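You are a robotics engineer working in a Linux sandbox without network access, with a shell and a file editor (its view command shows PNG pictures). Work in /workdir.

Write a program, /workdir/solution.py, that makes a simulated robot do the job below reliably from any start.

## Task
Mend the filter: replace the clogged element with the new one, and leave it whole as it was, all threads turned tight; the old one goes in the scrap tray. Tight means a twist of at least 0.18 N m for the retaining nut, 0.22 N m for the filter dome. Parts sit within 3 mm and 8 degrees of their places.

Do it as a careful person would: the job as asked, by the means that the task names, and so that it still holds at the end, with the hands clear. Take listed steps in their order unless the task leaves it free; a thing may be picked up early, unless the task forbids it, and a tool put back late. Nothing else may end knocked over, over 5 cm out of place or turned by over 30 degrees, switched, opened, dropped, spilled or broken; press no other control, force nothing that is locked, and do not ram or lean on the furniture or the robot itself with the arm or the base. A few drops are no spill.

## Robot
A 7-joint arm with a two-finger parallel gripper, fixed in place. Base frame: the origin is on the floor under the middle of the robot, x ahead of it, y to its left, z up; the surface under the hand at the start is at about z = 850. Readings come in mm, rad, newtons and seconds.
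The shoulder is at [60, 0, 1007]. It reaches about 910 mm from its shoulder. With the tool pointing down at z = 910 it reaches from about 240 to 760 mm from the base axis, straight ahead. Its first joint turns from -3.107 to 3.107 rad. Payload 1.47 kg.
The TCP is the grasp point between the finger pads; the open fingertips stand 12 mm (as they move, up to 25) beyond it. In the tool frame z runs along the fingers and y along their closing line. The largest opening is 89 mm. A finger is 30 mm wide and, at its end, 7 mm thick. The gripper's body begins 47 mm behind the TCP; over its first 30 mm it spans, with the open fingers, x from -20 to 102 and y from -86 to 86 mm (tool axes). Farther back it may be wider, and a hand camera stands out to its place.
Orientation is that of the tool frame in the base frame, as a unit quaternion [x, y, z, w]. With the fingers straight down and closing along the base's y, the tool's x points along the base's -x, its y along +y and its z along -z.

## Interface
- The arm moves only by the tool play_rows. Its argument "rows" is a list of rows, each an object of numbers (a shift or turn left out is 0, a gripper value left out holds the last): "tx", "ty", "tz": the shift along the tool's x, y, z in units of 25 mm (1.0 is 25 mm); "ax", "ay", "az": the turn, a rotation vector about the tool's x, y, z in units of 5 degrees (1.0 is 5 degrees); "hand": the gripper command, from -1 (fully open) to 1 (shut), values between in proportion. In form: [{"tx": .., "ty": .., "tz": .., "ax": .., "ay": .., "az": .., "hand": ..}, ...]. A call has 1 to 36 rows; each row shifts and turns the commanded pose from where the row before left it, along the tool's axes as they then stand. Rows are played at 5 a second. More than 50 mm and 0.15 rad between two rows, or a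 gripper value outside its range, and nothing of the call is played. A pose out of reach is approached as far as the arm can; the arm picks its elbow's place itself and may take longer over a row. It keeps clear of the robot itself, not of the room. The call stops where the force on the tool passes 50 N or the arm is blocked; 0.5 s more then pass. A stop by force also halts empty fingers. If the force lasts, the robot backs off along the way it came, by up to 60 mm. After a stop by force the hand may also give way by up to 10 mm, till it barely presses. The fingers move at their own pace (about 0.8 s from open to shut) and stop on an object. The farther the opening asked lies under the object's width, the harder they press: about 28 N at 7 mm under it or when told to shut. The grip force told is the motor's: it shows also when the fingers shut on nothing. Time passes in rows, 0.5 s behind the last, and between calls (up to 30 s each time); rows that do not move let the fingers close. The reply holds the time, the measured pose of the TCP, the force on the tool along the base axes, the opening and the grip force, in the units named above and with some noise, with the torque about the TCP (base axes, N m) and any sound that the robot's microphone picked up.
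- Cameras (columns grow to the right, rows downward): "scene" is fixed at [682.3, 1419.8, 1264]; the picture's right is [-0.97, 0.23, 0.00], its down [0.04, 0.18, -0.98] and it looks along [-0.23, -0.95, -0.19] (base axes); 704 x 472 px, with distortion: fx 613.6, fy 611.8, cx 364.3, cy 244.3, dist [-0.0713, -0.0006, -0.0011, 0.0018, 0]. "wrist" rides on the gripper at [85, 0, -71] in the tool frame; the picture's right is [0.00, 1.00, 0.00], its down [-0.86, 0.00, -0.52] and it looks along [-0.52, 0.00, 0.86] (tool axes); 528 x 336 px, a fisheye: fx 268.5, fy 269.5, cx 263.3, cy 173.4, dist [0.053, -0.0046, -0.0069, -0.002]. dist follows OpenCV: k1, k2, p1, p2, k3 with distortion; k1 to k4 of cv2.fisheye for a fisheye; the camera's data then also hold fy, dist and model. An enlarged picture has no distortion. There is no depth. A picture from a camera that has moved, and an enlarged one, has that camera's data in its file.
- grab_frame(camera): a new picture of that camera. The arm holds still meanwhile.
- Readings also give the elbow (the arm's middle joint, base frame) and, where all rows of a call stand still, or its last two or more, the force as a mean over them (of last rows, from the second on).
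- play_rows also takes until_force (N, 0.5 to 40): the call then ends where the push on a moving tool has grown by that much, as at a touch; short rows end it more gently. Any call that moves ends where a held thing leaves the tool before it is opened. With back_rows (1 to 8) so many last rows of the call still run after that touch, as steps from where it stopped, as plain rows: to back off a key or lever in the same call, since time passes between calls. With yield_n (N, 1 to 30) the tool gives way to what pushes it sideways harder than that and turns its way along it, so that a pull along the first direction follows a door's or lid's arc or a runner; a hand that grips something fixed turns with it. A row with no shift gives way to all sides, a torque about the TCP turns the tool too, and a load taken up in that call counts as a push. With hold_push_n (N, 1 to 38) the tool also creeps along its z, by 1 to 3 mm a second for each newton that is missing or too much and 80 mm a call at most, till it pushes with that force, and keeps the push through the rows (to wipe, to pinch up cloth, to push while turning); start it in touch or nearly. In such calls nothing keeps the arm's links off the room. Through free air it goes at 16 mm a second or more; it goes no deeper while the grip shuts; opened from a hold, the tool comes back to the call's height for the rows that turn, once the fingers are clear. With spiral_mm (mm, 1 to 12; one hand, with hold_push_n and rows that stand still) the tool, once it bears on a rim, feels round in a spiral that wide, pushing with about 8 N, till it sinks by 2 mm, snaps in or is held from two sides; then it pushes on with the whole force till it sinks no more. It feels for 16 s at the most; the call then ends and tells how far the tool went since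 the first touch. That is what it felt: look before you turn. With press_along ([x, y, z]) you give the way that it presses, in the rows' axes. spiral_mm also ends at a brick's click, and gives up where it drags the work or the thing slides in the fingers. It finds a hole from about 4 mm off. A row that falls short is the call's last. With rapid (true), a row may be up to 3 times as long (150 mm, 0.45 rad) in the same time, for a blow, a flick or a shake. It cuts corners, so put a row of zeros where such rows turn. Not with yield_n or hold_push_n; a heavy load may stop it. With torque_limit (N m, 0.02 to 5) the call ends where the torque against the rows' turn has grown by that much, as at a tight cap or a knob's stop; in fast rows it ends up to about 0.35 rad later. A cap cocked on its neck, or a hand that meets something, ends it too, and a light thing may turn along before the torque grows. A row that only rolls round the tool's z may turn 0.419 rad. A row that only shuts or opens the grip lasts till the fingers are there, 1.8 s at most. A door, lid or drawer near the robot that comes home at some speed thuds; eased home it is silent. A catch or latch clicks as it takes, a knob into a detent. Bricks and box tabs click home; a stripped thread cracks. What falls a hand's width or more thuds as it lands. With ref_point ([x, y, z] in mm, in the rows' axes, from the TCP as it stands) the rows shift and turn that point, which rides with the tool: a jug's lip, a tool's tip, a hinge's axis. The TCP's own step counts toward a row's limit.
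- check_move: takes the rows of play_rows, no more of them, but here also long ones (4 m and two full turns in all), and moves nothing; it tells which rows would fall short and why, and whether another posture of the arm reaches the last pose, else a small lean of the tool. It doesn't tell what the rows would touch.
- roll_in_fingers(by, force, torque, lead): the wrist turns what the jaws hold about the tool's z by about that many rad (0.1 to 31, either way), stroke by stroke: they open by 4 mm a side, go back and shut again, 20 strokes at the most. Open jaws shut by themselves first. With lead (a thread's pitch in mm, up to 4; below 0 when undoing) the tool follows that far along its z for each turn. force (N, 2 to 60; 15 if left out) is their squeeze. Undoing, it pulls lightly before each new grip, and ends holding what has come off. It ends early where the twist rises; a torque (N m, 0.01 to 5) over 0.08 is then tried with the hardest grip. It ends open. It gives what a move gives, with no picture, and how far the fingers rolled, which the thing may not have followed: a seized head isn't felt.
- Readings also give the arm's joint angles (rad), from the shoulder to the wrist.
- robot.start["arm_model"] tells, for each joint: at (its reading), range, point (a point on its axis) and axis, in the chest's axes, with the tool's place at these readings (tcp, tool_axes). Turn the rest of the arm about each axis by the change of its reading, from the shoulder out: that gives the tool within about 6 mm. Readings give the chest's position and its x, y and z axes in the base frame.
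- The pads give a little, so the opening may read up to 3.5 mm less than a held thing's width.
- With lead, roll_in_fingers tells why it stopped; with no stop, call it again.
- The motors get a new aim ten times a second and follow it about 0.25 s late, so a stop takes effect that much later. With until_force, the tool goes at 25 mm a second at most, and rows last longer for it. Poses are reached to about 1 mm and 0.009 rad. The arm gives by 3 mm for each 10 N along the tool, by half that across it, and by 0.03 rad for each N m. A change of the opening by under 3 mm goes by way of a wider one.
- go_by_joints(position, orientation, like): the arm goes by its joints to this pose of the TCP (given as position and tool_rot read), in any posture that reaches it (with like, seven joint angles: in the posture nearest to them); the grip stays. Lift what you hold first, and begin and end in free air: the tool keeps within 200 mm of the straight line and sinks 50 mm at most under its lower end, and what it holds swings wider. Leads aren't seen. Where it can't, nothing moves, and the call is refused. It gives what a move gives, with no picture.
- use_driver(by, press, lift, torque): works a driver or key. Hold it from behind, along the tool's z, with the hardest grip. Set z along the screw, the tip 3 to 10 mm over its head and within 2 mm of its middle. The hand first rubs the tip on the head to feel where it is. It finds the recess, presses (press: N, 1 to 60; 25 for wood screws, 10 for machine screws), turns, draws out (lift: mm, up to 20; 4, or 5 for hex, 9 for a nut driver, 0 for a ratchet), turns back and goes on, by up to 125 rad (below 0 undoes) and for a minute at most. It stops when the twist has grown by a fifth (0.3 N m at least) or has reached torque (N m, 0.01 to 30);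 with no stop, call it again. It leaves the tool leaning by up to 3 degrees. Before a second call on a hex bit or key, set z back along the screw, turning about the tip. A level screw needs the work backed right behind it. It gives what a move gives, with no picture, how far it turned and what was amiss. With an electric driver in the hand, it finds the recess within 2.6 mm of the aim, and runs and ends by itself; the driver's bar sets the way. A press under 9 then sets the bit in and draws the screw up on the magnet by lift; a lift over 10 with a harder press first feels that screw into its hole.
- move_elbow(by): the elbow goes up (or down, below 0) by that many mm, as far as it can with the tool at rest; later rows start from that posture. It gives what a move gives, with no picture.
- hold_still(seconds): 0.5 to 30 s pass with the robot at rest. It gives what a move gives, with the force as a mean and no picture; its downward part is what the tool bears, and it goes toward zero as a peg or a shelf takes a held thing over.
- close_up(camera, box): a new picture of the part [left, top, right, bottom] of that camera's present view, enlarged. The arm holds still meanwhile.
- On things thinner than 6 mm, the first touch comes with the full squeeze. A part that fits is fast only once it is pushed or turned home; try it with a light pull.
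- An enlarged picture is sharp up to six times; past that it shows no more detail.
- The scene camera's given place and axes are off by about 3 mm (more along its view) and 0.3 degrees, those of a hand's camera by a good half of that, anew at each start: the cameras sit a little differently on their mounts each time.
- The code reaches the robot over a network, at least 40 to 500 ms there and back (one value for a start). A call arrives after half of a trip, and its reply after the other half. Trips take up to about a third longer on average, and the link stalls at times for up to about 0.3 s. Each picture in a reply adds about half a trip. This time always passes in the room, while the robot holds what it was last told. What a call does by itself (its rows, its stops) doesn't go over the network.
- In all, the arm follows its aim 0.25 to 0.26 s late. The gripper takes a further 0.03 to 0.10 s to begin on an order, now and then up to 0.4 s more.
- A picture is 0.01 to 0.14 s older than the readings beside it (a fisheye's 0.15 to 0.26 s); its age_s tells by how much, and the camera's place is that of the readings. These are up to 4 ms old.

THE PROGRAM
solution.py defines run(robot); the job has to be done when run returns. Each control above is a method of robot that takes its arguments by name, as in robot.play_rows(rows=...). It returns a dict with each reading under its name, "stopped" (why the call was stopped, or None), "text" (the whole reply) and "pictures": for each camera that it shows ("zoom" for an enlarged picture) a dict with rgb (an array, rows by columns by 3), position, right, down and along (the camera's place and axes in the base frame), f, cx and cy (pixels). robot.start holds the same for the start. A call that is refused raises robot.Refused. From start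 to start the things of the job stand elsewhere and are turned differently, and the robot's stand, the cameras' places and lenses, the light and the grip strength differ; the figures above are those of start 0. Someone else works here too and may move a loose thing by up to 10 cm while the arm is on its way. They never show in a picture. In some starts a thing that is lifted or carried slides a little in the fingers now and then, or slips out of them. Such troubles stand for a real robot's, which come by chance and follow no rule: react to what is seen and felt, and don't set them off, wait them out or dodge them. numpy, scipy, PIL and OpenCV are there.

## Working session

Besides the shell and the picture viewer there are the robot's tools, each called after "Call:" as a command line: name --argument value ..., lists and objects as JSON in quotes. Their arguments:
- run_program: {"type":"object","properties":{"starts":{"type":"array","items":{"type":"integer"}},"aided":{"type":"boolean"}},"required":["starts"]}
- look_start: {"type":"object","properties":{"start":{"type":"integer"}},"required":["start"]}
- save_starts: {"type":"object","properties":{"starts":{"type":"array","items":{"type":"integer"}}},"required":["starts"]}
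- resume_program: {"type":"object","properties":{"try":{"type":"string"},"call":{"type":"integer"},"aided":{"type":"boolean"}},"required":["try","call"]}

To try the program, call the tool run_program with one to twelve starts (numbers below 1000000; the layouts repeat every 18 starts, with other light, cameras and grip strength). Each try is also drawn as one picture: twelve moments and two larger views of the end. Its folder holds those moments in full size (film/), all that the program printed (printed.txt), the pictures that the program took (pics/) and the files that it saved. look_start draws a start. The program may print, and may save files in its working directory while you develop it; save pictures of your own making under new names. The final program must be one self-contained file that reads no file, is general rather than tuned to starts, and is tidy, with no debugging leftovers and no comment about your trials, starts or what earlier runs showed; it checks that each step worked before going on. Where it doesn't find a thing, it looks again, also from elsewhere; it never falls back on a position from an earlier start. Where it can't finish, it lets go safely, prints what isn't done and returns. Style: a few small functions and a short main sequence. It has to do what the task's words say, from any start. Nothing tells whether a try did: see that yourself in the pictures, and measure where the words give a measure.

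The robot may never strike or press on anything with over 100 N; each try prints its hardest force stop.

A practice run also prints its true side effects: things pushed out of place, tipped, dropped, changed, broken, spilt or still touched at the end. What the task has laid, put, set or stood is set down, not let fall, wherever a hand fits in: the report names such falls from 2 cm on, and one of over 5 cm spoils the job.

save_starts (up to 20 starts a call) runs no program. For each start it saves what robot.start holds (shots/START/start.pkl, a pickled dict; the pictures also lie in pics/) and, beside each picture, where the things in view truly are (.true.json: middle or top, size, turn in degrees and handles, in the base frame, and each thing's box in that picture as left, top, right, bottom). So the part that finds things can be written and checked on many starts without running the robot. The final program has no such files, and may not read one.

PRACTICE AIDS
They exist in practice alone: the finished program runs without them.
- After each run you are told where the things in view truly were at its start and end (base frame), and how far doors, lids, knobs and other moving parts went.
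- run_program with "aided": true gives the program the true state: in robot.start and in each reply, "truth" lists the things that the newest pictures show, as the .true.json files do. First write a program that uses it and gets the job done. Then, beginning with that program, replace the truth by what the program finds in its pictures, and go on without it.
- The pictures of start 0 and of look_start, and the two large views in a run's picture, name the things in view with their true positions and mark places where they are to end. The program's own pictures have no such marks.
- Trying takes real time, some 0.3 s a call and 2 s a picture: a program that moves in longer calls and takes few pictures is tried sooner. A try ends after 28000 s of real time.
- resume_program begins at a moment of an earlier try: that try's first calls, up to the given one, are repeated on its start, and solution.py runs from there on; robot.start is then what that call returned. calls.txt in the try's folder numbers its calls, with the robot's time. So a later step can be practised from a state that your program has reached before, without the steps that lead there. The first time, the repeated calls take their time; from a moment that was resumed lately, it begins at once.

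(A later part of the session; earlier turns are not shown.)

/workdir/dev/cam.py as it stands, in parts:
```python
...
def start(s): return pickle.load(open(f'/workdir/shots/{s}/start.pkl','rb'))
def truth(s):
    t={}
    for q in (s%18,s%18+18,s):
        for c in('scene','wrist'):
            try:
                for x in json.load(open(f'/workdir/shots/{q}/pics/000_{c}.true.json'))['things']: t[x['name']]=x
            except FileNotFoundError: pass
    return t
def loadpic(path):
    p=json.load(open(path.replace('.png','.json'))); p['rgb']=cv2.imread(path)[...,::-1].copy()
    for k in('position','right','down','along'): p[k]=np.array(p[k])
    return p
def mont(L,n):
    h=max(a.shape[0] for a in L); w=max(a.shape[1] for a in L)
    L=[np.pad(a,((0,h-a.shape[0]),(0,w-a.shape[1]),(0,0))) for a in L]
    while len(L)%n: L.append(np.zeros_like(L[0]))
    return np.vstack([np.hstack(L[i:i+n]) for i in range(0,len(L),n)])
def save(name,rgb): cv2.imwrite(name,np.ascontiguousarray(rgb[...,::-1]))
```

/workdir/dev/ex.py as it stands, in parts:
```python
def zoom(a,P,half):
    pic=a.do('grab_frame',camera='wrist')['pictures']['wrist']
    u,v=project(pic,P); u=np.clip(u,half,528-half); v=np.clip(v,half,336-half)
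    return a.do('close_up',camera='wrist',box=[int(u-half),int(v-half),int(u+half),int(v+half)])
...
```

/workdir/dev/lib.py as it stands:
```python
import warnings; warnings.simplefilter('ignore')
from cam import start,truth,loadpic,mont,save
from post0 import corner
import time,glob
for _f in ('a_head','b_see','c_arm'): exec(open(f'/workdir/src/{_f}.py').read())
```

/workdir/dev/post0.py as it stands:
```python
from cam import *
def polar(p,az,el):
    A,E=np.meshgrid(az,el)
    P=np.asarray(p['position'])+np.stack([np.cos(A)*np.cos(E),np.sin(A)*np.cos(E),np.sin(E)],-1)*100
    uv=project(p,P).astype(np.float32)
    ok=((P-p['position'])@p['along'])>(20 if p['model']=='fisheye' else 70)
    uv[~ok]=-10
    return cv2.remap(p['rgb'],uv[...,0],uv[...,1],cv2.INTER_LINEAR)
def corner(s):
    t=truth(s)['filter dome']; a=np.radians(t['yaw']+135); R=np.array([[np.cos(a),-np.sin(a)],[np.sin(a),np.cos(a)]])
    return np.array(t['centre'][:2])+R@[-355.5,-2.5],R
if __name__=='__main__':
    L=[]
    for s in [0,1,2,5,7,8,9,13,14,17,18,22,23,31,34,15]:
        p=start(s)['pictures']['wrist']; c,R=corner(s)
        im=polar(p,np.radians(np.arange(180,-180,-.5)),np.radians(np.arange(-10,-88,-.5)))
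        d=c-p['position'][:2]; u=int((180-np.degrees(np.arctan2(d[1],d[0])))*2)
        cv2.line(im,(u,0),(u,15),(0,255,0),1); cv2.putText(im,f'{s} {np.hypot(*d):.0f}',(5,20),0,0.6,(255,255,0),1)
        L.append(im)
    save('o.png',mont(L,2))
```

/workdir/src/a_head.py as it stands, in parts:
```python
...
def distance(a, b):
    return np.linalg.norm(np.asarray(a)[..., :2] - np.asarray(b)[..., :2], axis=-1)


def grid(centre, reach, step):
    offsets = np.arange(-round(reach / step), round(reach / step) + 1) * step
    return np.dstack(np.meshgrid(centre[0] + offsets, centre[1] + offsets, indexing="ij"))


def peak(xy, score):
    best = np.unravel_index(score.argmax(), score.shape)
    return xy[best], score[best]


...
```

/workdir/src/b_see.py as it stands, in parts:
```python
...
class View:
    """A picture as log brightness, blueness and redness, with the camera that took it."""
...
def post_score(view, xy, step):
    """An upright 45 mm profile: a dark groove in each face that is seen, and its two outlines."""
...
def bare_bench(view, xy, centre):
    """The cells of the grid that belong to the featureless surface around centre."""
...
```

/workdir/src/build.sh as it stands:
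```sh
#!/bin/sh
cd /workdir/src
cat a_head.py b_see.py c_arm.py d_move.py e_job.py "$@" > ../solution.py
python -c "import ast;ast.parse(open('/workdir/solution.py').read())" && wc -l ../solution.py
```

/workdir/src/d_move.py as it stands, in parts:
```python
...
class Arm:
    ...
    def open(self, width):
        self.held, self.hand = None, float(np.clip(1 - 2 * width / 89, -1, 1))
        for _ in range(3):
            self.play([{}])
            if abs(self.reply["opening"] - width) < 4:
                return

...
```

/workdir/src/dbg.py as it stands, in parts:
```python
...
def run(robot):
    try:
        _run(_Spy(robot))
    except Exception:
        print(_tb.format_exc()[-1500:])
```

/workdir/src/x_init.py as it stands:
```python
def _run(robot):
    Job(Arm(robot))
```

Call:
run_program --starts '[2,5,9,14]' --aided true

```text
start 2: the program ran to its end; ended at 3 s after 1 calls; force stops 0; side effects: none; picture: runs/015_start2/film.png
truly, at the start (base frame, mm): new element middle [629.0, 427.0, 870.0], turned 125.0 degrees; retaining nut middle [566.0, 325.0, 943.0], turned -135.0 degrees; filter dome middle [566.0, 325.0, 922.0], turned -135.0 degrees; clogged element middle [566.0, 325.0, 916.0], turned -135.0 degrees; vac scrap top [484.0, 216.0, 854.0], turned -135.0 degrees; scrap tray middle [484.0, 216.0, 864.0], turned -135.0 degrees
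truly, at the end (base frame, mm): new element middle [629.0, 427.0, 870.0], turned 125.0 degrees; retaining nut middle [566.0, 325.0, 943.0], turned -135.0 degrees; filter dome middle [566.0, 325.0, 922.0], turned -135.0 degrees; clogged element middle [566.0, 325.0, 916.0], turned -135.0 degrees; vac scrap top [484.0, 216.0, 854.0], turned -135.0 degrees; scrap tray middle [484.0, 216.0, 864.0], turned -135.0 degrees
      TRUTH new element [629.0, 427.0, 870.0] tilt 0
      TRUTH retaining nut [566.0, 325.0, 943.0] tilt 0
      TRUTH filter dome [566.0, 325.0, 922.0] tilt 0
      TRUTH clogged element [566.0, 325.0, 916.0] tilt 0
      TRUTH scrap tray [484.0, 216.0, 864.0] tilt 0
#1 play1  t2.5 [341.8, 410.1, 1136.5] y180 l[0 0] F[-0.07, 0.19, -0.14] T-0.01 o0.0 g22.7 j7 -2.17 sw -0.00 room 445 
most recent call last):
  File "solution.py", line 937, in run
    _run(_Spy(robot))
    ~~~~^^^^^^^^^^^^^
  File "solution.py", line 941, in _run
    Job(Arm(robot))
    ~~~^^^^^^^^^^^^
  File "solution.py", line 626, in __init__
    self.arm, self.bench = arm, Bench(arm)
                                ~~~~~^^^^^
  File "solution.py", line 571, in __init__
    find_post(arm, scene)
    ~~~~~~~~~^^^^^^^^^^^^
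  File "solution.py", line 910, in g
    r = f(*a, **k)
  File "solution.py", line 502, in find_post
    votes = post_score(arm.first[2], xy, 3.0) * (distance(xy, arm.position) > 65)
            ~~~~~~~~~~^^^^^^^^^^^^^^^^^^^^^^^
  File "solution.py", line 156, in post_score
    lines = {s: at(*[(0, s, h) for h in range(30, 400, 40)])[..., 0] for s in (-9, -3, 0, 3, 9)}
                ~~^^^^^^^^^^^^^^^^^^^^^^^^^^^^^^^^^^^^^^^^^^
  File "solution.py", line 104, in <lambda>
    return lambda *spots: np.array([self.sample(xy + f * front + s * side, BENCH + h) for f, s, h in spots])
                                    ~~~~~~~~~~~^^^^^^^^^^^^^^^^^^^^^^^^^^^^^^^^^^^^^^
  File "solution.py", line 96, in sample
    uv = self.pixels(np.dstack([xy, np.full(xy.shape[:2], z)])).astype(np.float32)
         ~~~~~~~~~~~^^^^^^^^^^^^^^^^^^^^^^^^^^^^^^^^^^^^^^^^^^^
  File "solution.py", line 86, in pixels
    k = lens.get("dist") or [0, 0, 0, 0]
        ^^^^^^^^^^^^^^^^^^^^^^^^^^^^^^^^
ValueError: The truth value of an array with more than one element is ambiguous. Use a.any() or a.all()

start 5: the program ran to its end; ended at 3 s after 1 calls; force stops 0; side effects: none; picture: runs/015_start5/film.png
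truly, at the start (base frame, mm): new element middle [244.0, 415.0, 870.0], turned 132.0 degrees; retaining nut middle [424.0, 325.0, 943.0], turned -135.0 degrees; filter dome middle [424.0, 325.0, 922.0], turned -135.0 degrees; clogged element middle [424.0, 325.0, 916.0], turned -135.0 degrees; vac scrap top [327.0, 350.0, 854.0], turned 135.0 degrees; leaflet middle [574.0, 227.0, 983.0], turned -134.0 degrees
truly, at the end (base frame, mm): new element middle [244.0, 415.0, 870.0], turned 132.0 degrees; retaining nut middle [424.0, 325.0, 943.0], turned -135.0 degrees; filter dome middle [424.0, 325.0, 922.0], turned -135.0 degrees; clogged element middle [424.0, 325.0, 916.0], turned -135.0 degrees; vac scrap top [327.0, 350.0, 854.0], turned 135.0 degrees; leaflet middle [574.0, 227.0, 983.0], turned -134.0 degrees
      TRUTH new element [244.0, 415.0, 870.0] tilt 0
      TRUTH retaining nut [424.0, 325.0, 943.0] tilt 0
      TRUTH filter dome [424.0, 325.0, 922.0] tilt 0
      TRUTH clogged element [424.0, 325.0, 916.0] tilt 0
      TRUTH leaflet [574.0, 227.0, 983.0] tilt 0
#1 play1  t2.5 [411.9, 34.9, 1218.1] y180 l[0 0] F[-0.16, -0.11, 0.0] T0.01 o0.1 g22.8 j7 -2.51 sw -0.96 room 445 
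most recent call last):
  File "solution.py", line 937, in run
    _run(_Spy(robot))
    ~~~~^^^^^^^^^^^^^
  File "solution.py", line 941, in _run
    Job(Arm(robot))
    ~~~^^^^^^^^^^^^
  File "solution.py", line 626, in __init__
    self.arm, self.bench = arm, Bench(arm)
                                ~~~~~^^^^^
  File "solution.py", line 571, in __init__
    find_post(arm, scene)
    ~~~~~~~~~^^^^^^^^^^^^
  File "solution.py", line 910, in g
    r = f(*a, **k)
  File "solution.py", line 502, in find_post
    votes = post_score(arm.first[2], xy, 3.0) * (distance(xy, arm.position) > 65)
            ~~~~~~~~~~^^^^^^^^^^^^^^^^^^^^^^^
  File "solution.py", line 156, in post_score
    lines = {s: at(*[(0, s, h) for h in range(30, 400, 40)])[..., 0] for s in (-9, -3, 0, 3, 9)}
                ~~^^^^^^^^^^^^^^^^^^^^^^^^^^^^^^^^^^^^^^^^^^
  File "solution.py", line 104, in <lambda>
    return lambda *spots: np.array([self.sample(xy + f * front + s * side, BENCH + h) for f, s, h in spots])
                                    ~~~~~~~~~~~^^^^^^^^^^^^^^^^^^^^^^^^^^^^^^^^^^^^^^
  File "solution.py", line 96, in sample
    uv = self.pixels(np.dstack([xy, np.full(xy.shape[:2], z)])).astype(np.float32)
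         ~~~~~~~~~~~^^^^^^^^^^^^^^^^^^^^^^^^^^^^^^^^^^^^^^^^^^^
  File "solution.py", line 86, in pixels
    k = lens.get("dist") or [0, 0, 0, 0]
        ^^^^^^^^^^^^^^^^^^^^^^^^^^^^^^^^
ValueError: The truth value of an array with more than one element is ambiguous. Use a.any() or a.all()

start 9: the program ran to its end; ended at 3 s after 1 calls; force stops 0; side effects: none; picture: runs/015_start9/film.png
truly, at the start (base frame, mm): new element middle [383.0, 485.0, 870.0], turned 68.0 degrees; retaining nut middle [424.0, 325.0, 943.0], turned -135.0 degrees; filter dome middle [424.0, 325.0, 922.0], turned -135.0 degrees; clogged element middle [424.0, 325.0, 916.0], turned -135.0 degrees; vac scrap top [302.0, 409.0, 854.0], turned 147.0 degrees; scrap tray middle [302.0, 409.0, 864.0], turned 147.0 degrees
truly, at the end (base frame, mm): new element middle [383.0, 485.0, 870.0], turned 68.0 degrees; retaining nut middle [424.0, 325.0, 943.0], turned -135.0 degrees; filter dome middle [424.0, 325.0, 922.0], turned -135.0 degrees; clogged element middle [424.0, 325.0, 916.0], turned -135.0 degrees; vac scrap top [302.0, 409.0, 854.0], turned 147.0 degrees; scrap tray middle [302.0, 409.0, 864.0], turned 147.0 degrees
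      TRUTH new element [383.0, 485.0, 870.0] tilt 0
      TRUTH retaining nut [424.0, 325.0, 943.0] tilt 0
      TRUTH filter dome [424.0, 325.0, 922.0] tilt 0
      TRUTH clogged element [424.0, 325.0, 916.0] tilt 0
      TRUTH scrap tray [302.0, 409.0, 864.0] tilt 0
#1 play1  t2.5 [10.3, 463.0, 1190.8] y180 l[0 0] F[0.13, -0.09, -0.13] T0.02 o0.0 g22.8 j7 -0.97 sw -1.05 room 445 
most recent call last):
  File "solution.py", line 937, in run
    _run(_Spy(robot))
    ~~~~^^^^^^^^^^^^^
  File "solution.py", line 941, in _run
    Job(Arm(robot))
    ~~~^^^^^^^^^^^^
  File "solution.py", line 626, in __init__
    self.arm, self.bench = arm, Bench(arm)
                                ~~~~~^^^^^
  File "solution.py", line 571, in __init__
    find_post(arm, scene)
    ~~~~~~~~~^^^^^^^^^^^^
  File "solution.py", line 910, in g
    r = f(*a, **k)
  File "solution.py", line 502, in find_post
    votes = post_score(arm.first[2], xy, 3.0) * (distance(xy, arm.position) > 65)
            ~~~~~~~~~~^^^^^^^^^^^^^^^^^^^^^^^
  File "solution.py", line 156, in post_score
    lines = {s: at(*[(0, s, h) for h in range(30, 400, 40)])[..., 0] for s in (-9, -3, 0, 3, 9)}
                ~~^^^^^^^^^^^^^^^^^^^^^^^^^^^^^^^^^^^^^^^^^^
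  File "solution.py", line 104, in <lambda>
    return lambda *spots: np.array([self.sample(xy + f * front + s * side, BENCH + h) for f, s, h in spots])
                                    ~~~~~~~~~~~^^^^^^^^^^^^^^^^^^^^^^^^^^^^^^^^^^^^^^
  File "solution.py", line 96, in sample
    uv = self.pixels(np.dstack([xy, np.full(xy.shape[:2], z)])).astype(np.float32)
         ~~~~~~~~~~~^^^^^^^^^^^^^^^^^^^^^^^^^^^^^^^^^^^^^^^^^^^
  File "solution.py", line 86, in pixels
    k = lens.get("dist") or [0, 0, 0, 0]
        ^^^^^^^^^^^^^^^^^^^^^^^^^^^^^^^^
ValueError: The truth value of an array with more than one element is ambiguous. Use a.any() or a.all()

start 14: the program ran to its end; ended at 3 s after 1 calls; force stops 0; side effects: none; picture: runs/015_start14/film.png
truly, at the start (base frame, mm): new element middle [476.0, 56.0, 870.0], turned -77.0 degrees; retaining nut middle [523.0, 283.0, 943.0], turned -45.0 degrees; filter dome middle [523.0, 283.0, 922.0], turned -45.0 degrees; clogged element middle [523.0, 283.0, 916.0], turned -45.0 degrees
truly, at the end (base frame, mm): new element middle [476.0, 56.0, 870.0], turned -77.0 degrees; retaining nut middle [523.0, 283.0, 943.0], turned -45.0 degrees; filter dome middle [523.0, 283.0, 922.0], turned -45.0 degrees; clogged element middle [523.0, 283.0, 916.0], turned -45.0 degrees; vac scrap top [633.0, 202.0, 854.0], turned -45.0 degrees
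      TRUTH new element [476.0, 56.0, 870.0] tilt 0
      TRUTH retaining nut [523.0, 283.0, 943.0] tilt 0
      TRUTH filter dome [523.0, 283.0, 922.0] tilt 0
      TRUTH clogged element [523.0, 283.0, 916.0] tilt 0
#1 play1  t2.6 [366.6, -54.7, 1141.7] y180 l[0 0] F[0.12, 0.07, -0.16] T0.0 o0.1 g22.8 j7 2.35 sw 1.03 room 445 
most recent call last):
  File "solution.py", line 937, in run
    _run(_Spy(robot))
    ~~~~^^^^^^^^^^^^^
  File "solution.py", line 941, in _run
    Job(Arm(robot))
    ~~~^^^^^^^^^^^^
  File "solution.py", line 626, in __init__
    self.arm, self.bench = arm, Bench(arm)
                                ~~~~~^^^^^
  File "solution.py", line 571, in __init__
    find_post(arm, scene)
    ~~~~~~~~~^^^^^^^^^^^^
  File "solution.py", line 910, in g
    r = f(*a, **k)
  File "solution.py", line 502, in find_post
    votes = post_score(arm.first[2], xy, 3.0) * (distance(xy, arm.position) > 65)
            ~~~~~~~~~~^^^^^^^^^^^^^^^^^^^^^^^
  File "solution.py", line 156, in post_score
    lines = {s: at(*[(0, s, h) for h in range(30, 400, 40)])[..., 0] for s in (-9, -3, 0, 3, 9)}
                ~~^^^^^^^^^^^^^^^^^^^^^^^^^^^^^^^^^^^^^^^^^^
  File "solution.py", line 104, in <lambda>
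    return lambda *spots: np.array([self.sample(xy + f * front + s * side, BENCH + h) for f, s, h in spots])
                                    ~~~~~~~~~~~^^^^^^^^^^^^^^^^^^^^^^^^^^^^^^^^^^^^^^
  File "solution.py", line 96, in sample
    uv = self.pixels(np.dstack([xy, np.full(xy.shape[:2], z)])).astype(np.float32)
         ~~~~~~~~~~~^^^^^^^^^^^^^^^^^^^^^^^^^^^^^^^^^^^^^^^^^^^
  File "solution.py", line 86, in pixels
    k = lens.get("dist") or [0, 0, 0, 0]
        ^^^^^^^^^^^^^^^^^^^^^^^^^^^^^^^^
ValueError: The truth value of an array with more than one element is ambiguous. Use a.any() or a.all()
```

```bash
cd /workdir/src; python - <<'E'
s=open('b_see.py').read()
s=s.replace('lens.get("dist") or [0, 0, 0, 0]','lens.get("dist", np.zeros(4))')
open('b_see.py','w').write(s)
d=open('dbg.py').read()
d=d.replace("_S = {","_print = print\n_log = open('log.txt', 'w')\ndef print(*a):\n    _print(*a, file=_log, flush=True)\n    if not str(a[0]).startswith(('#', '==', '  ')): _print(*a)\n_S = {")
d=d.replace("_tb.format_exc()[-1500:]","'\\n'.join(l for l in _tb.format_exc().split('\\n') if not set(l) <= set(' ~^'))[-500:]")
open('dbg.py','w').write(d)
E
./build.sh dbg.py x_init.py; cd ../dev; cat > t_post.py <<'E'
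from lib import *
import sys
for s in map(int,sys.argv[1:]):
    st=start(s); t=corner(s)[0]; t0=time.time(); p=st['position']
    xy=grid(p,570,3.); v=post_score(View(st['pictures']['wrist']),xy,3.)*(distance(xy,p)>65); sp,su=peak(xy,v)
    print(s,'rel',(t-p[:2]).round(),'err',(sp-t).round(),round(su,2),'true',round(v[distance(xy,t)<20].max(initial=0),2),round(time.time()-t0,1),flush=True)
E
python t_post.py 0 1 2 3 6 8 9 12 14 21 23 24 30 36 39 40 50 51 54 64 67 68
```

```text
946 ../solution.py
0 rel [ -87. -121.] err [ 24. -89.] 0.71 true 0.64 3.3
1 rel [ -75. -167.] err [  33. -127.] 0.94 true 0.93 1.0
2 rel [-131.  -88.] err [509. 394.] 0.27 true 0.04 1.2
3 rel [-160.  230.] err [  76. -167.] 0.28 true 0.0 1.0
6 rel [-222.  135.] err [ 384. -372.] 0.41 true 0.0 1.2
8 rel [ 24. 118.] err [8. 2.] 1.0 true 1.0 1.1
9 rel [  58. -140.] err [-55.  48.] 0.8 true 0.75 1.1
12 rel [-223.  308.] err [ 403. -449.] 0.23 true 0.0 1.0
14 rel [159. -18.] err [153. -39.] 0.89 true 0.69 0.9
21 rel [-130.  175.] err [ 7. 38.] 0.5 true 0.5 1.3
23 rel [-97.  48.] err [28. 26.] 0.55 true 0.49 0.9
24 rel [-250.  143.] err [ 394. -389.] 0.45 true 0.0 1.1
30 rel [-133.   67.] err [397. 158.] 0.32 true 0.12 1.0
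36 rel [-121.  -60.] err [328. 249.] 0.27 true 0.16 1.1
39 rel [-67.  51.] err [ 1. -9.] 0.59 true 0.59 1.0
40 rel [101. -49.] err [16. -8.] 0.88 true 0.88 0.9
50 rel [ 281. -472.] err [ 13. -23.] 0.89 true 0.88 0.9
51 rel [113. -23.] err [136. -52.] 0.94 true 0.84 0.9
54 rel [ 48. -58.] err [-3. -2.] 0.86 true 0.86 0.9
64 rel [-137.  -62.] err [389. 281.] 0.25 true 0.03 1.1
67 rel [-415.  269.] err [ 520. -692.] 0.42 true 0.0 1.1
68 rel [ 270. -370.] err [-16.  16.] 0.9 true 0.9 1.1
```

Call:
run_program --starts '[2]' --aided true

```text
start 2: the program ran to its end; ended at 59 s after 35 calls; force stops 0; side effects: none; picture: runs/016_start2/film.png
truly, at the start (base frame, mm): new element middle [629.0, 427.0, 870.0], turned 125.0 degrees; retaining nut middle [566.0, 325.0, 943.0], turned -135.0 degrees; filter dome middle [566.0, 325.0, 922.0], turned -135.0 degrees; clogged element middle [566.0, 325.0, 916.0], turned -135.0 degrees; vac scrap top [484.0, 216.0, 854.0], turned -135.0 degrees; scrap tray middle [484.0, 216.0, 864.0], turned -135.0 degrees
truly, at the end (base frame, mm): new element middle [629.0, 427.0, 870.0], turned 125.0 degrees; retaining nut middle [566.0, 325.0, 943.0], turned -135.0 degrees; filter dome middle [566.0, 325.0, 922.0], turned -135.0 degrees; clogged element middle [566.0, 325.0, 916.0], turned -135.0 degrees; vac scrap top [484.0, 216.0, 854.0], turned -135.0 degrees; scrap tray middle [484.0, 216.0, 864.0], turned -135.0 degrees; leaflet middle [723.0, 155.0, 983.0], turned -119.0 degrees
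```

```bash
cd /workdir; cat runs/016_start2/log.txt | cut -c1-190; ls runs/016_start2/pics | head -40 | tr '\n' ' '
```

```text
      TRUTH new element [629.0, 427.0, 870.0] tilt 0
      TRUTH retaining nut [566.0, 325.0, 943.0] tilt 0
      TRUTH filter dome [566.0, 325.0, 922.0] tilt 0
      TRUTH clogged element [566.0, 325.0, 916.0] tilt 0
      TRUTH scrap tray [484.0, 216.0, 864.0] tilt 0
#1 play1  t1.7 [341.9, 409.9, 1136.4] y180 l[0 0] F[-0.07, 0.19, -0.14] T-0.01 o0.0 g22.7 j7 -2.17 sw -0.00 room 445 
#2 play5 {'until_force': 6} t7.0 [402.0, 409.6, 1135.1] y180 l[0 0] F[0.5, -0.5, -0.3] T0.0 o0.0 g22.1 j7 -2.27 sw 0.01 room 445 
#3 go_b0  t9.9 [402.0, 409.0, 1134.4] y77 l[-2 -1] F[1.0, 0.1, -0.5] T0.02 o0.0 g22.5 j7 -0.47 sw 0.01 room 445 
#4 grab_frame
#5 go_b0  t13.4 [402.3, 409.3, 1133.6] y-4 l[-2 -6] F[0.0, 1.3, 0.3] T0.02 o0.0 g22.7 j7 0.93 sw 0.01 room 445 
      TRUTH leaflet [723.0, 155.0, 983.0] tilt 0
#6 grab_frame
  -> find_post [[ 221.9  331.9   30.  3000. ]]
#7 go_b0  t17.0 [416.5, 395.7, 1134.1] y-6 l[-2 -6] F[-0.1, -0.5, 0.3] T0.01 o0.0 g23.0 j7 0.93 sw 0.02 room 25 
#8 play4  t18.4 [417.5, 395.5, 1170.9] y-6 l[-2 -6] F[0.0, 1.1, 0.7] T0.02 o0.0 g23.0 j7 0.93 sw 0.02 room 24 
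#9 go_b0  t20.4 [499.3, 289.4, 1171.2] y-12 l[-2  4] F[0.2, -0.8, -0.1] T-0.02 o0.0 g22.9 j7 0.79 sw 0.00 room 113 
#10 grab_frame
#11 go_b0  t23.4 [500.2, 288.5, 1170.8] y-57 l[-1 -2] F[-0.2, 0.3, 0.6] T-0.01 o0.0 g22.8 j7 1.56 sw 0.03 room 111 
#12 grab_frame
  -> find_filter [564. 324.]
#13 play1  t25.7 [500.1, 288.6, 1170.9] y-57 l[-1 -2] F[-0.16, -0.11, -0.05] T0.02 o88.5 g0.1 j7 1.56 sw 0.03 room 111 
#14 go_b0  t30.7 [564.4, 324.4, 1077.5] y153 l[ 0 -2] F[-0.2, 0.5, 0.0] T0.02 o88.5 g0.0 j7 -2.09 sw -0.01 room 116 
#15 close_up
  -> fit_rings retaining nut foot [564. 324. 936.] d [ 0.8 -1. ] fit 0.57
#16 go_b0  t34.2 [564.4, 323.0, 1077.1] y32 l[-2  1] F[0.5, 0.0, 0.0] T0.02 o88.5 g0.1 j7 -0.01 sw 0.02 room 113 
#17 close_up
  -> fit_rings retaining nut foot [564.8 323.  936. ] d [-0.6  4. ] fit 0.61
#18 go_b0  t37.6 [564.6, 322.6, 1076.6] y-88 l[1 1] F[-0.5, -0.4, 0.3] T-0.01 o88.5 g0.1 j7 2.08 sw 0.03 room 113 
#19 close_up
  -> fit_rings retaining nut foot [564.8 323.  936. ] d [2.8 2.6] fit 0.64
#20 go_b0  t39.3 [564.8, 323.2, 1001.8] y-116 l[-3 -2] F[0.0, -0.5, -0.8] T0.04 o88.5 g0.1 j7 2.60 sw 0.01 room 115 
#21 close_up
  -> fit_rings retaining nut foot [564.8 323.  936. ] d [2.2 1.4] fit 0.58
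#22 go_b0  t42.4 [564.9, 322.8, 1001.9] y-19 l[ 2 -2] F[-0.7, -0.3, 0.1] T0.03 o88.5 g0.0 j7 0.91 sw -0.01 room 119 
#23 close_up
  -> fit_rings retaining nut foot [564.8 323.  936. ] d [0.8 4.4] fit 0.62
#24 go_b0  t45.5 [564.7, 323.0, 1001.7] y84 l[1 1] F[-0.9, -0.2, 0.1] T0.02 o88.5 g0.0 j7 -0.90 sw -0.01 room 117 
#25 close_up
  -> fit_rings retaining nut foot [564.8 323.  936. ] d [-1.   1.8] fit 0.56
#26 go_b0  t48.5 [564.9, 322.8, 1002.2] y-179 l[-2  4] F[-0.6, -0.6, -0.5] T-0.04 o88.5 g0.1 j7 -2.59 sw -0.02 room 120 
#27 close_up
  -> fit_rings retaining nut foot [564.8 323.  936. ] d [1.2 0. ] fit 0.58
  residuals [ 0.05 -0.04  0.12  0.19 -0.07  0.11 -0.45 -0.24 -0.12  0.27  0.3  -0.08  0.03 -0.17]
  -> calibrate [565.49 325.11] MOUNT [0.06, 1.573, 0.56, -0.00294, -0.00011, -0.00037]
== survey
#28 go_b0  t50.1 [565.3, 325.4, 1076.2] y159 l[-2 -2] F[0.5, 0.6, 0.3] T0.04 o88.5 g0.0 j7 -2.20 sw -0.00 room 116 
#29 grab_frame
#30 go_b0  t52.8 [565.2, 325.3, 1075.4] y76 l[2 1] F[0.6, -0.3, -0.3] T0.04 o88.5 g0.0 j7 -0.74 sw -0.00 room 116 
#31 grab_frame
#32 go_b0  t55.7 [565.6, 325.1, 1076.2] y-10 l[2 0] F[-0.1, 0.5, -0.2] T0.01 o88.5 g0.1 j7 0.74 sw 0.02 room 113 
#33 grab_frame
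#34 go_b0  t58.4 [565.3, 324.9, 1075.9] y-93 l[0 3] F[0.0, -0.5, -0.7] T0.01 o88.5 g0.0 j7 2.19 sw 0.03 room 112 
#35 grab_frame
  -> fit_tray [485.49 217.11]
  -> survey {'new element': array([625.49, 115.11])}
000_scene.json 000_scene.png 000_wrist.json 000_wrist.png 005_wrist.json 005_wrist.png 008_wrist.json 008_wrist.png 013_wrist.json 013_wrist.png 015_wrist.json 015_wrist.png 019_zoom.json 019_zoom.png 022_zoom.json 022_zoom.png 025_zoom.json 025_zoom.png 027_zoom.json 027_zoom.png 029_zoom.json 029_zoom.png 032_zoom.json 032_zoom.png 034_zoom.json 034_zoom.png 036_wrist.json 036_wrist.png 039_wrist.json 039_wrist.png 041_wrist.json 041_wrist.png 044_wrist.json 044_wrist.png 
```

Call:
run_program --starts '[0,9,14,22,23,40,54,5,10,8,51,21]' --aided true

```text
start 0: the program ran to its end; ended at 55 s after 30 calls; force stops 0; side effects: none; picture: runs/017_start0/film.png
truly, at the start (base frame, mm): new element middle [459.0, 417.0, 870.0], turned 35.0 degrees; retaining nut middle [495.0, 325.0, 943.0], turned -135.0 degrees; filter dome middle [495.0, 325.0, 922.0], turned -135.0 degrees; clogged element middle [495.0, 325.0, 916.0], turned -135.0 degrees; vac scrap top [414.0, 216.0, 854.0], turned -135.0 degrees
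truly, at the end (base frame, mm): new element middle [459.0, 417.0, 870.0], turned 35.0 degrees; retaining nut middle [495.0, 325.0, 943.0], turned -135.0 degrees; filter dome middle [495.0, 325.0, 922.0], turned -135.0 degrees; clogged element middle [495.0, 325.0, 916.0], turned -135.0 degrees; vac scrap top [414.0, 216.0, 854.0], turned -135.0 degrees; leaflet middle [622.0, 150.0, 983.0], turned -143.0 degrees; scrap tray middle [414.0, 216.0, 864.0], turned -135.0 degrees

start 9: the program ran to its end; ended at 50 s after 25 calls; force stops 0; side effects: none; picture: runs/017_start9/film.png
truly, at the start (base frame, mm): new element middle [383.0, 485.0, 870.0], turned 68.0 degrees; retaining nut middle [424.0, 325.0, 943.0], turned -135.0 degrees; filter dome middle [424.0, 325.0, 922.0], turned -135.0 degrees; clogged element middle [424.0, 325.0, 916.0], turned -135.0 degrees; vac scrap top [302.0, 409.0, 854.0], turned 147.0 degrees; scrap tray middle [302.0, 409.0, 864.0], turned 147.0 degrees
truly, at the end (base frame, mm): new element middle [383.0, 485.0, 870.0], turned 68.0 degrees; retaining nut middle [424.0, 325.0, 943.0], turned -135.0 degrees; filter dome middle [424.0, 325.0, 922.0], turned -135.0 degrees; clogged element middle [424.0, 325.0, 916.0], turned -135.0 degrees; vac scrap top [302.0, 409.0, 854.0], turned 147.0 degrees; leaflet middle [531.0, 142.0, 983.0], turned -156.0 degrees; scrap tray middle [302.0, 409.0, 864.0], turned 147.0 degrees
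ile "solution.py", line 942, in run
    _run(_Spy(robot))
  File "solution.py", line 946, in _run
    Job(Arm(robot))
  File "solution.py", line 626, in __init__
    self.arm, self.bench = arm, Bench(arm)
  File "solution.py", line 574, in __init__
    self.axis = calibrate(arm, rough)
  File "solution.py", line 915, in g
    r = f(*a, **k)
  File "solution.py", line 559, in calibrate
    raise Failed("the filter's axis cannot be made out")
<run_path>.Failed: the filter's axis cannot be made out

start 14: the program ran to its end; ended at 64 s after 30 calls; force stops 0; side effects: none; picture: runs/017_start14/film.png
truly, at the start (base frame, mm): new element middle [476.0, 56.0, 870.0], turned -77.0 degrees; retaining nut middle [523.0, 283.0, 943.0], turned -45.0 degrees; filter dome middle [523.0, 283.0, 922.0], turned -45.0 degrees; clogged element middle [523.0, 283.0, 916.0], turned -45.0 degrees
truly, at the end (base frame, mm): new element middle [476.0, 56.0, 870.0], turned -77.0 degrees; retaining nut middle [523.0, 283.0, 943.0], turned -45.0 degrees; filter dome middle [523.0, 283.0, 922.0], turned -45.0 degrees; clogged element middle [523.0, 283.0, 916.0], turned -45.0 degrees; vac scrap top [633.0, 202.0, 854.0], turned -45.0 degrees; scrap tray middle [633.0, 202.0, 864.0], turned -45.0 degrees; leaflet middle [684.0, 477.0, 983.0], turned -40.0 degrees

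start 22: the program ran to its end; ended at 69 s after 34 calls; force stops 0; side effects: none; picture: runs/017_start22/film.png
truly, at the start (base frame, mm): new element middle [683.0, 319.0, 870.0], turned -7.0 degrees; retaining nut middle [566.0, 255.0, 943.0], turned -135.0 degrees; filter dome middle [566.0, 255.0, 922.0], turned -135.0 degrees; clogged element middle [566.0, 255.0, 916.0], turned -135.0 degrees; vac scrap top [480.0, 381.0, 854.0], turned 34.0 degrees; scrap tray middle [480.0, 381.0, 864.0], turned 34.0 degrees
truly, at the end (base frame, mm): new element middle [683.0, 319.0, 870.0], turned -7.0 degrees; retaining nut middle [566.0, 255.0, 943.0], turned -135.0 degrees; filter dome middle [566.0, 255.0, 922.0], turned -135.0 degrees; clogged element middle [566.0, 255.0, 916.0], turned -135.0 degrees; vac scrap top [480.0, 381.0, 854.0], turned 34.0 degrees; scrap tray middle [480.0, 381.0, 864.0], turned 34.0 degrees; leaflet middle [753.0, 88.0, 983.0], turned -127.0 degrees

start 23: the program ran to its end; ended at 71 s after 31 calls; force stops 0; side effects: none; picture: runs/017_start23/film.png
truly, at the start (base frame, mm): new element middle [244.0, 415.0, 870.0], turned 132.0 degrees; retaining nut middle [424.0, 325.0, 943.0], turned -135.0 degrees; filter dome middle [424.0, 325.0, 922.0], turned -135.0 degrees; clogged element middle [424.0, 325.0, 916.0], turned -135.0 degrees; vac scrap top [327.0, 350.0, 854.0], turned 135.0 degrees; scrap tray middle [327.0, 350.0, 864.0], turned 135.0 degrees
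truly, at the end (base frame, mm): new element middle [244.0, 415.0, 870.0], turned 132.0 degrees; retaining nut middle [424.0, 325.0, 943.0], turned -135.0 degrees; filter dome middle [424.0, 325.0, 922.0], turned -135.0 degrees; clogged element middle [424.0, 325.0, 916.0], turned -135.0 degrees; vac scrap top [327.0, 350.0, 854.0], turned 135.0 degrees; leaflet middle [574.0, 227.0, 983.0], turned -134.0 degrees; scrap tray middle [327.0, 350.0, 864.0], turned 135.0 degrees

start 40: the program ran to its end; ended at 73 s after 34 calls; force stops 0; side effects: none; picture: runs/017_start40/film.png
truly, at the start (base frame, mm): new element middle [683.0, 319.0, 870.0], turned -7.0 degrees; retaining nut middle [566.0, 255.0, 943.0], turned -135.0 degrees; filter dome middle [566.0, 255.0, 922.0], turned -135.0 degrees; clogged element middle [566.0, 255.0, 916.0], turned -135.0 degrees; vac scrap top [480.0, 381.0, 854.0], turned 34.0 degrees
truly, at the end (base frame, mm): new element middle [683.0, 319.0, 870.0], turned -7.0 degrees; retaining nut middle [566.0, 255.0, 943.0], turned -135.0 degrees; filter dome middle [566.0, 255.0, 922.0], turned -135.0 degrees; clogged element middle [566.0, 255.0, 916.0], turned -135.0 degrees; vac scrap top [480.0, 381.0, 854.0], turned 34.0 degrees; scrap tray middle [480.0, 381.0, 864.0], turned 34.0 degrees; leaflet middle [753.0, 88.0, 983.0], turned -127.0 degrees

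start 54: the program ran to its end; ended at 13 s after 2 calls; force stops 1, the hardest at 61 N; side effects: none; picture: runs/017_start54/film.png
truly, at the start (base frame, mm): new element middle [459.0, 417.0, 870.0], turned 35.0 degrees; retaining nut middle [495.0, 325.0, 943.0], turned -135.0 degrees; filter dome middle [495.0, 325.0, 922.0], turned -135.0 degrees; clogged element middle [495.0, 325.0, 916.0], turned -135.0 degrees; scrap tray middle [414.0, 216.0, 864.0], turned -135.0 degrees
truly, at the end (base frame, mm): new element middle [459.0, 417.0, 870.0], turned 35.0 degrees; retaining nut middle [495.0, 325.0, 943.0], turned -135.0 degrees; filter dome middle [495.0, 325.0, 922.0], turned -135.0 degrees; clogged element middle [495.0, 325.0, 916.0], turned -135.0 degrees; scrap tray middle [414.0, 216.0, 864.0], turned -135.0 degrees
f.bench = arm, Bench(arm)
  File "solution.py", line 571, in __init__
    find_post(arm, scene)
  File "solution.py", line 915, in g
    r = f(*a, **k)
  File "solution.py", line 510, in find_post
    arm.jump(np.clip(arm.posture + turn * np.eye(7)[6], *arm.body.limits))
  File "solution.py", line 456, in jump
    raise Failed(self.reply["stopped"])
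<run_path>.Failed: the force on the tool passed its limit at 61 N (the readings are from after the stop); the commanded pose is now the measured one

start 5: the program ran to its end; ended at 68 s after 33 calls; force stops 0; side effects: none; picture: runs/017_start5/film.png
truly, at the start (base frame, mm): new element middle [244.0, 415.0, 870.0], turned 132.0 degrees; retaining nut middle [424.0, 325.0, 943.0], turned -135.0 degrees; filter dome middle [424.0, 325.0, 922.0], turned -135.0 degrees; clogged element middle [424.0, 325.0, 916.0], turned -135.0 degrees; vac scrap top [327.0, 350.0, 854.0], turned 135.0 degrees; leaflet middle [574.0, 227.0, 983.0], turned -134.0 degrees
truly, at the end (base frame, mm): new element middle [244.0, 415.0, 870.0], turned 132.0 degrees; retaining nut middle [424.0, 325.0, 943.0], turned -135.0 degrees; filter dome middle [424.0, 325.0, 922.0], turned -135.0 degrees; clogged element middle [424.0, 325.0, 916.0], turned -135.0 degrees; vac scrap top [327.0, 350.0, 854.0], turned 135.0 degrees; leaflet middle [574.0, 227.0, 983.0], turned -134.0 degrees; scrap tray middle [327.0, 350.0, 864.0], turned 135.0 degrees

start 10: the program ran to its end; ended at 72 s after 34 calls; force stops 0; side effects: none; picture: runs/017_start10/film.png
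truly, at the start (base frame, mm): new element middle [539.0, 516.0, 870.0], turned -41.0 degrees; retaining nut middle [495.0, 325.0, 943.0], turned -135.0 degrees; filter dome middle [495.0, 325.0, 922.0], turned -135.0 degrees; clogged element middle [495.0, 325.0, 916.0], turned -135.0 degrees; vac scrap top [349.0, 400.0, 854.0], turned 144.0 degrees; leaflet middle [672.0, 183.0, 983.0], turned -130.0 degrees; scrap tray middle [349.0, 400.0, 864.0], turned 144.0 degrees
truly, at the end (base frame, mm): new element middle [539.0, 516.0, 870.0], turned -41.0 degrees; retaining nut middle [495.0, 325.0, 943.0], turned -135.0 degrees; filter dome middle [495.0, 325.0, 922.0], turned -135.0 degrees; clogged element middle [495.0, 325.0, 916.0], turned -135.0 degrees; vac scrap top [349.0, 400.0, 854.0], turned 144.0 degrees; leaflet middle [672.0, 183.0, 983.0], turned -130.0 degrees; scrap tray middle [349.0, 400.0, 864.0], turned 144.0 degrees

start 8: the program ran to its end; ended at 49 s after 29 calls; force stops 0; side effects: none; picture: runs/017_start8/film.png
truly, at the start (base frame, mm): new element middle [383.0, 603.0, 870.0], turned -138.0 degrees; retaining nut middle [460.0, 431.0, 943.0], turned -135.0 degrees; filter dome middle [460.0, 431.0, 922.0], turned -135.0 degrees; clogged element middle [460.0, 431.0, 916.0], turned -135.0 degrees; vac scrap top [342.0, 477.0, 854.0], turned 170.0 degrees; scrap tray middle [342.0, 477.0, 864.0], turned 170.0 degrees
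truly, at the end (base frame, mm): new element middle [383.0, 603.0, 870.0], turned -138.0 degrees; retaining nut middle [460.0, 431.0, 943.0], turned -135.0 degrees; filter dome middle [460.0, 431.0, 922.0], turned -135.0 degrees; clogged element middle [460.0, 431.0, 916.0], turned -135.0 degrees; vac scrap top [342.0, 477.0, 854.0], turned 170.0 degrees; leaflet middle [572.0, 268.0, 983.0], turned -117.0 degrees; scrap tray middle [342.0, 477.0, 864.0], turned 170.0 degrees

start 51: the program ran to its end; ended at 67 s after 33 calls; force stops 0; side effects: none; picture: runs/017_start51/film.png
truly, at the start (base frame, mm): new element middle [455.0, 461.0, 870.0], turned 79.0 degrees; retaining nut middle [566.0, 325.0, 943.0], turned -135.0 degrees; filter dome middle [566.0, 325.0, 922.0], turned -135.0 degrees; clogged element middle [566.0, 325.0, 916.0], turned -135.0 degrees; vac scrap top [484.0, 216.0, 854.0], turned -135.0 degrees
truly, at the end (base frame, mm): new element middle [455.0, 461.0, 870.0], turned 79.0 degrees; retaining nut middle [566.0, 325.0, 943.0], turned -135.0 degrees; filter dome middle [566.0, 325.0, 922.0], turned -135.0 degrees; clogged element middle [566.0, 325.0, 916.0], turned -135.0 degrees; vac scrap top [484.0, 216.0, 854.0], turned -135.0 degrees; leaflet middle [712.0, 163.0, 983.0], turned -133.0 degrees; scrap tray middle [484.0, 216.0, 864.0], turned -135.0 degrees

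start 21: the program ran to its end; ended at 61 s after 36 calls; force stops 0; side effects: none; picture: runs/017_start21/film.png
truly, at the start (base frame, mm): new element middle [602.0, 435.0, 870.0], turned 121.0 degrees; retaining nut middle [601.0, 290.0, 943.0], turned -135.0 degrees; filter dome middle [601.0, 290.0, 922.0], turned -135.0 degrees; clogged element middle [601.0, 290.0, 916.0], turned -135.0 degrees; vac scrap top [477.0, 380.0, 854.0], turned 122.0 degrees; scrap tray middle [477.0, 380.0, 864.0], turned 122.0 degrees; leaflet middle [741.0, 140.0, 983.0], turned -131.0 degrees
truly, at the end (base frame, mm): new element middle [602.0, 435.0, 870.0], turned 121.0 degrees; retaining nut middle [601.0, 290.0, 943.0], turned -135.0 degrees; filter dome middle [601.0, 290.0, 922.0], turned -135.0 degrees; clogged element middle [601.0, 290.0, 916.0], turned -135.0 degrees; vac scrap top [477.0, 380.0, 854.0], turned 122.0 degrees; leaflet middle [741.0, 140.0, 983.0], turned -131.0 degrees; scrap tray middle [477.0, 380.0, 864.0], turned 122.0 degrees
```

```bash
cd /workdir/dev; cat > rep.py <<'E'
from lib import *
import sys,re
for d in sorted(glob.glob(f'../runs/{sys.argv[1]}_start*')):
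    s=int(d.split('start')[1]); L=open(d+'/log.txt').read(); t=truth(s)
    g=lambda pat:[np.array(re.findall(r'-?[\d.]+',m),float) for m in re.findall(pat,L)]
    po=g(r'find_post \[\[(.*?)\]'); ax=g(r'calibrate \[(.*?)\]'); ne=g(r"'new element': array\(\[(.*?)\]"); tr=g(r'fit_tray \[(.*?)\]'); rs=g(r'(?s)residuals \[(.*?)\]')
    print(s,'post',[(p[:2]-corner(s)[0]).round() for p in po],'axis',ax,'res',[np.abs(r).max() for r in rs],'new',[(n-t['new element']['centre'][:2]).round() for n in ne],'tray',[(n-t['vac scrap']['top'][:2]).round() for n in tr],'minroom',min(map(int,re.findall(r'room (-?\d+)',L))),'leant' in L,'REFUSED' in L, re.findall(r'fit (\d\.\d+)',L)[:7])
E
python rep.py 017 | sed 's/array//g'; grep -v "^ *TRUTH" ../runs/017_start9/log.txt | cut -c1-170 | head -40; head -12 ../runs/017_start54/log.txt | tail -5 | cut -c1-250
```

```text
0 post [([ 3., -8.])] axis [([494.28, 325.13])] res [np.float64(0.45)] new [([ 140., -209.])] tray [([ 0., -1.])] minroom -27 False False ['0.60', '0.62', '0.68', '0.61', '0.66', '0.59', '0.60']
10 post [([ 12., -12.])] axis [([495.27, 325.13])] res [np.float64(0.14)] new [([  99., -281.])] tray [] minroom 115 False False ['0.49', '0.49', '0.53', '0.44', '0.44', '0.43', '0.44']
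14 post [([3., 3.])] axis [([523.05, 282.66])] res [np.float64(0.55)] new [([177., 372.])] tray [([0., 1.])] minroom 66 False False ['0.48', '0.47', '0.46', '0.42', '0.39', '0.41', '0.43']
21 post [([ 4., -2.])] axis [([600.65, 290.61])] res [np.float64(0.55)] new [([  89., -249.])] tray [] minroom 81 False False ['0.56', '0.60', '0.64', '0.56', '0.59', '0.55', '0.57']
22 post [([-4., -8.])] axis [([564.99, 254.33])] res [np.float64(0.34)] new [([-3.,  0.])] tray [] minroom -45 False False ['0.59', '0.64', '0.68', '0.61', '0.69', '0.59', '0.61']
23 post [([4., 6.])] axis [([423.62, 325.72])] res [np.float64(0.35)] new [([ 282., -137.])] tray [([ 1., -0.])] minroom 159 False False ['0.65', '0.65', '0.72', '0.68', '0.71', '0.62', '0.62']
40 post [([10., -2.])] axis [([565.84, 254.81])] res [np.float64(0.89)] new [([-2.,  1.])] tray [] minroom 27 False True ['0.55', '0.61', '0.66', '0.54', '0.65', '0.57', '0.57']
5 post [([-2., -6.])] axis [([424.2 , 325.87])] res [np.float64(0.16)] new [([ 283., -139.])] tray [([ 1., -0.])] minroom 152 False False ['0.62', '0.63', '0.69', '0.66', '0.69', '0.59', '0.60']
51 post [([ 10., -10.])] axis [([565.85, 325.23])] res [np.float64(0.53)] new [([ 221., -241.])] tray [([2., 1.])] minroom 45 False False ['0.63', '0.60', '0.69', '0.60', '0.65', '0.60', '0.61']
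54 post [] axis [] res [] new [] tray [] minroom 445 False False []
8 post [([ 2., 14.])] axis [([459.33, 431.94])] res [np.float64(0.3)] new [([ 131., -296.])] tray [] minroom 73 False False ['0.62', '0.62', '0.68', '0.70', '0.65', '0.58', '0.59']
9 post [([-10.,  12.])] axis [] res [np.float64(5.89)] new [] tray [] minroom 17 False False ['0.30', '0.28', '0.18', '0.10', '0.11', '0.27', '0.23']
#1 play1  t1.7 [10.5, 463.1, 1190.6] y180 l[0 0] F[0.13, -0.09, -0.13] T0.02 o0.0 g22.8 j7 -0.97 sw -1.05 room 445 
#2 go_b0  t7.3 [10.0, 463.5, 1190.6] y128 l[1 2] F[0.0, -1.2, 0.4] T0.01 o0.0 g22.5 j7 -0.10 sw -0.96 room 445 
#3 grab_frame
  -> find_post [[  58.5  334.1   30.  3000. ]]
#4 go_b0  t11.5 [73.8, 480.7, 1171.5] y122 l[-79 -36] F[1.2, 0.2, 0.7] T0.0 o0.0 g22.5 j7 -0.14 sw -0.97 room 17 
#5 go_b0  t12.5 [81.7, 482.4, 1169.3] y121 l[-92 -44] F[1.3, -0.1, 0.8] T-0.03 o0.0 g23.1 j7 -0.17 sw -0.91 room 22 
#6 go_b0  t21.4 [275.9, 456.2, 1285.2] y74 l[172 233] F[0.0, 0.0, 0.5] T0.0 o0.0 g23.0 j7 -0.07 sw -0.16 room 68 
#7 go_b0  t23.3 [380.1, 281.0, 1171.0] y41 l[5 4] F[-0.1, 0.1, 1.0] T0.0 o0.0 g22.8 j7 -0.00 sw -0.00 room 177 
#8 grab_frame
#9 go_b0  t25.9 [380.5, 281.5, 1171.7] y87 l[ 1 -1] F[1.4, 0.2, -0.2] T-0.03 o0.0 g22.6 j7 -0.79 sw -0.01 room 176 
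#10 grab_frame
  -> find_filter [500. 192.]
#11 play1  t28.2 [380.6, 281.5, 1171.6] y86 l[ 1 -1] F[-0.06, -0.17, -0.05] T0.0 o89.0 g0.0 j7 -0.78 sw -0.01 room 176 
#12 go_b0  t30.6 [500.3, 191.9, 1076.8] y144 l[1 4] F[0.2, 0.2, -1.0] T-0.02 o89.0 g0.0 j7 -2.10 sw 0.00 room 231 
#13 close_up
  -> fit_rings retaining nut foot [500. 192. 936.] d [-6.8 12.4] fit 0.30
#14 go_b0  t34.4 [493.3, 204.2, 1077.4] y25 l[5 3] F[-0.5, 0.8, 0.2] T0.01 o89.0 g0.1 j7 0.00 sw -0.00 room 227 
#15 close_up
  -> fit_rings retaining nut foot [493.2 204.4 936. ] d [2.2 4.2] fit 0.28
#16 go_b0  t38.1 [493.3, 204.2, 1076.8] y-95 l[-2 -4] F[-0.2, -0.6, 0.3] T0.02 o89.0 g0.0 j7 2.10 sw 0.00 room 227 
#17 close_up
  -> fit_rings retaining nut foot [493.2 204.4 936. ] d [-0.8 -5.8] fit 0.18
#18 go_b0  t39.9 [493.2, 204.2, 1002.2] y-124 l[-4 -2] F[0.4, 0.7, 0.0] T0.03 o89.0 g0.0 j7 2.60 sw 0.00 room 227 
#19 close_up
  -> fit_rings retaining nut foot [493.2 204.4 936. ] d [-6.6  3. ] fit 0.10
#20 go_b0  t43.2 [493.2, 204.4, 1001.7] y-26 l[-1 -4] F[-0.6, 0.7, -0.3] T0.0 o89.0 g0.0 j7 0.90 sw 0.00 room 226 
#21 close_up
  -> fit_rings retaining nut foot [493.2 204.4 936. ] d [ 4.  -2.8] fit 0.11
#22 go_b0  t46.5 [493.0, 204.7, 1001.9] y77 l[ 0 -3] F[-0.3, -0.1, -0.7] T0.03 o89.0 g0.0 j7 -0.90 sw 0.00 room 227 
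#23 close_up
  -> fit_rings retaining nut foot [493.2 204.4 936. ] d [6.4 6.8] fit 0.27
#24 go_b0  t49.7 [493.3, 204.3, 1001.7] y174 l[2 0] F[0.1, -0.4, -0.1] T-0.01 o89.0 g0.0 j7 -2.61 sw -0.00 room 227 
#25 close_up
  -> fit_rings retaining nut foot [493.2 204.4 936. ] d [1.  1.4] fit 0.23
  residuals [ 0.01 -0.04 -0.04 -0.02  5.89  0.06]
ile "solution.py", line 942, in run
    _run(_Spy(robot))
  File "solution.py", line 946, in _run
    Job(Arm(robot))
  File "solution.py", line 626, in __init__
f.bench = arm, Bench(arm)
  File "solution.py", line 571, in __init__
    find_post(arm, scene)
  File "solution.py", line 915, in g
    r = f(*a, **k)
```

```bash
cd /workdir/dev; cat > sv.py <<'E'
from lib import *
import sys,re
def surv(d):
    L=open(d+'/log.txt').read(); m=re.findall(r'calibrate \[(.*?)\] MOUNT \[(.*?)\]',L)
    if not m: return None
    ax=np.array(m[0][0].split(),float); z=sorted(glob.glob(d+'/pics/*zoom.png'))
    fs=[f for f in sorted(glob.glob(d+'/pics/*wrist.png')) if f.split('/')[-1]>z[6].split('/')[-1]][:4]
    return ax,[View(loadpic(f)) for f in fs]
if __name__=='__main__':
  out=[]
  for s in sys.argv[1:]:
    ax,V=surv(glob.glob(f'../runs/{s}')[0]); xy=grid(ax,380,2.5)
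    B=sum(bare_bench(v,xy,ax).astype(int) for v in V)
    out+=[cv2.resize(v.picture['rgb'],None,fx=.8,fy=.8) for v in V]+[cv2.resize(np.dstack([(B*63).astype(np.uint8)]*3)[::-1,::-1],(269,269))]
  save('o.png',mont(out,5))
E
python sv.py 017_start0 017_start10 017_start14 017_start22 017_start5
```

```text
(no output)
```

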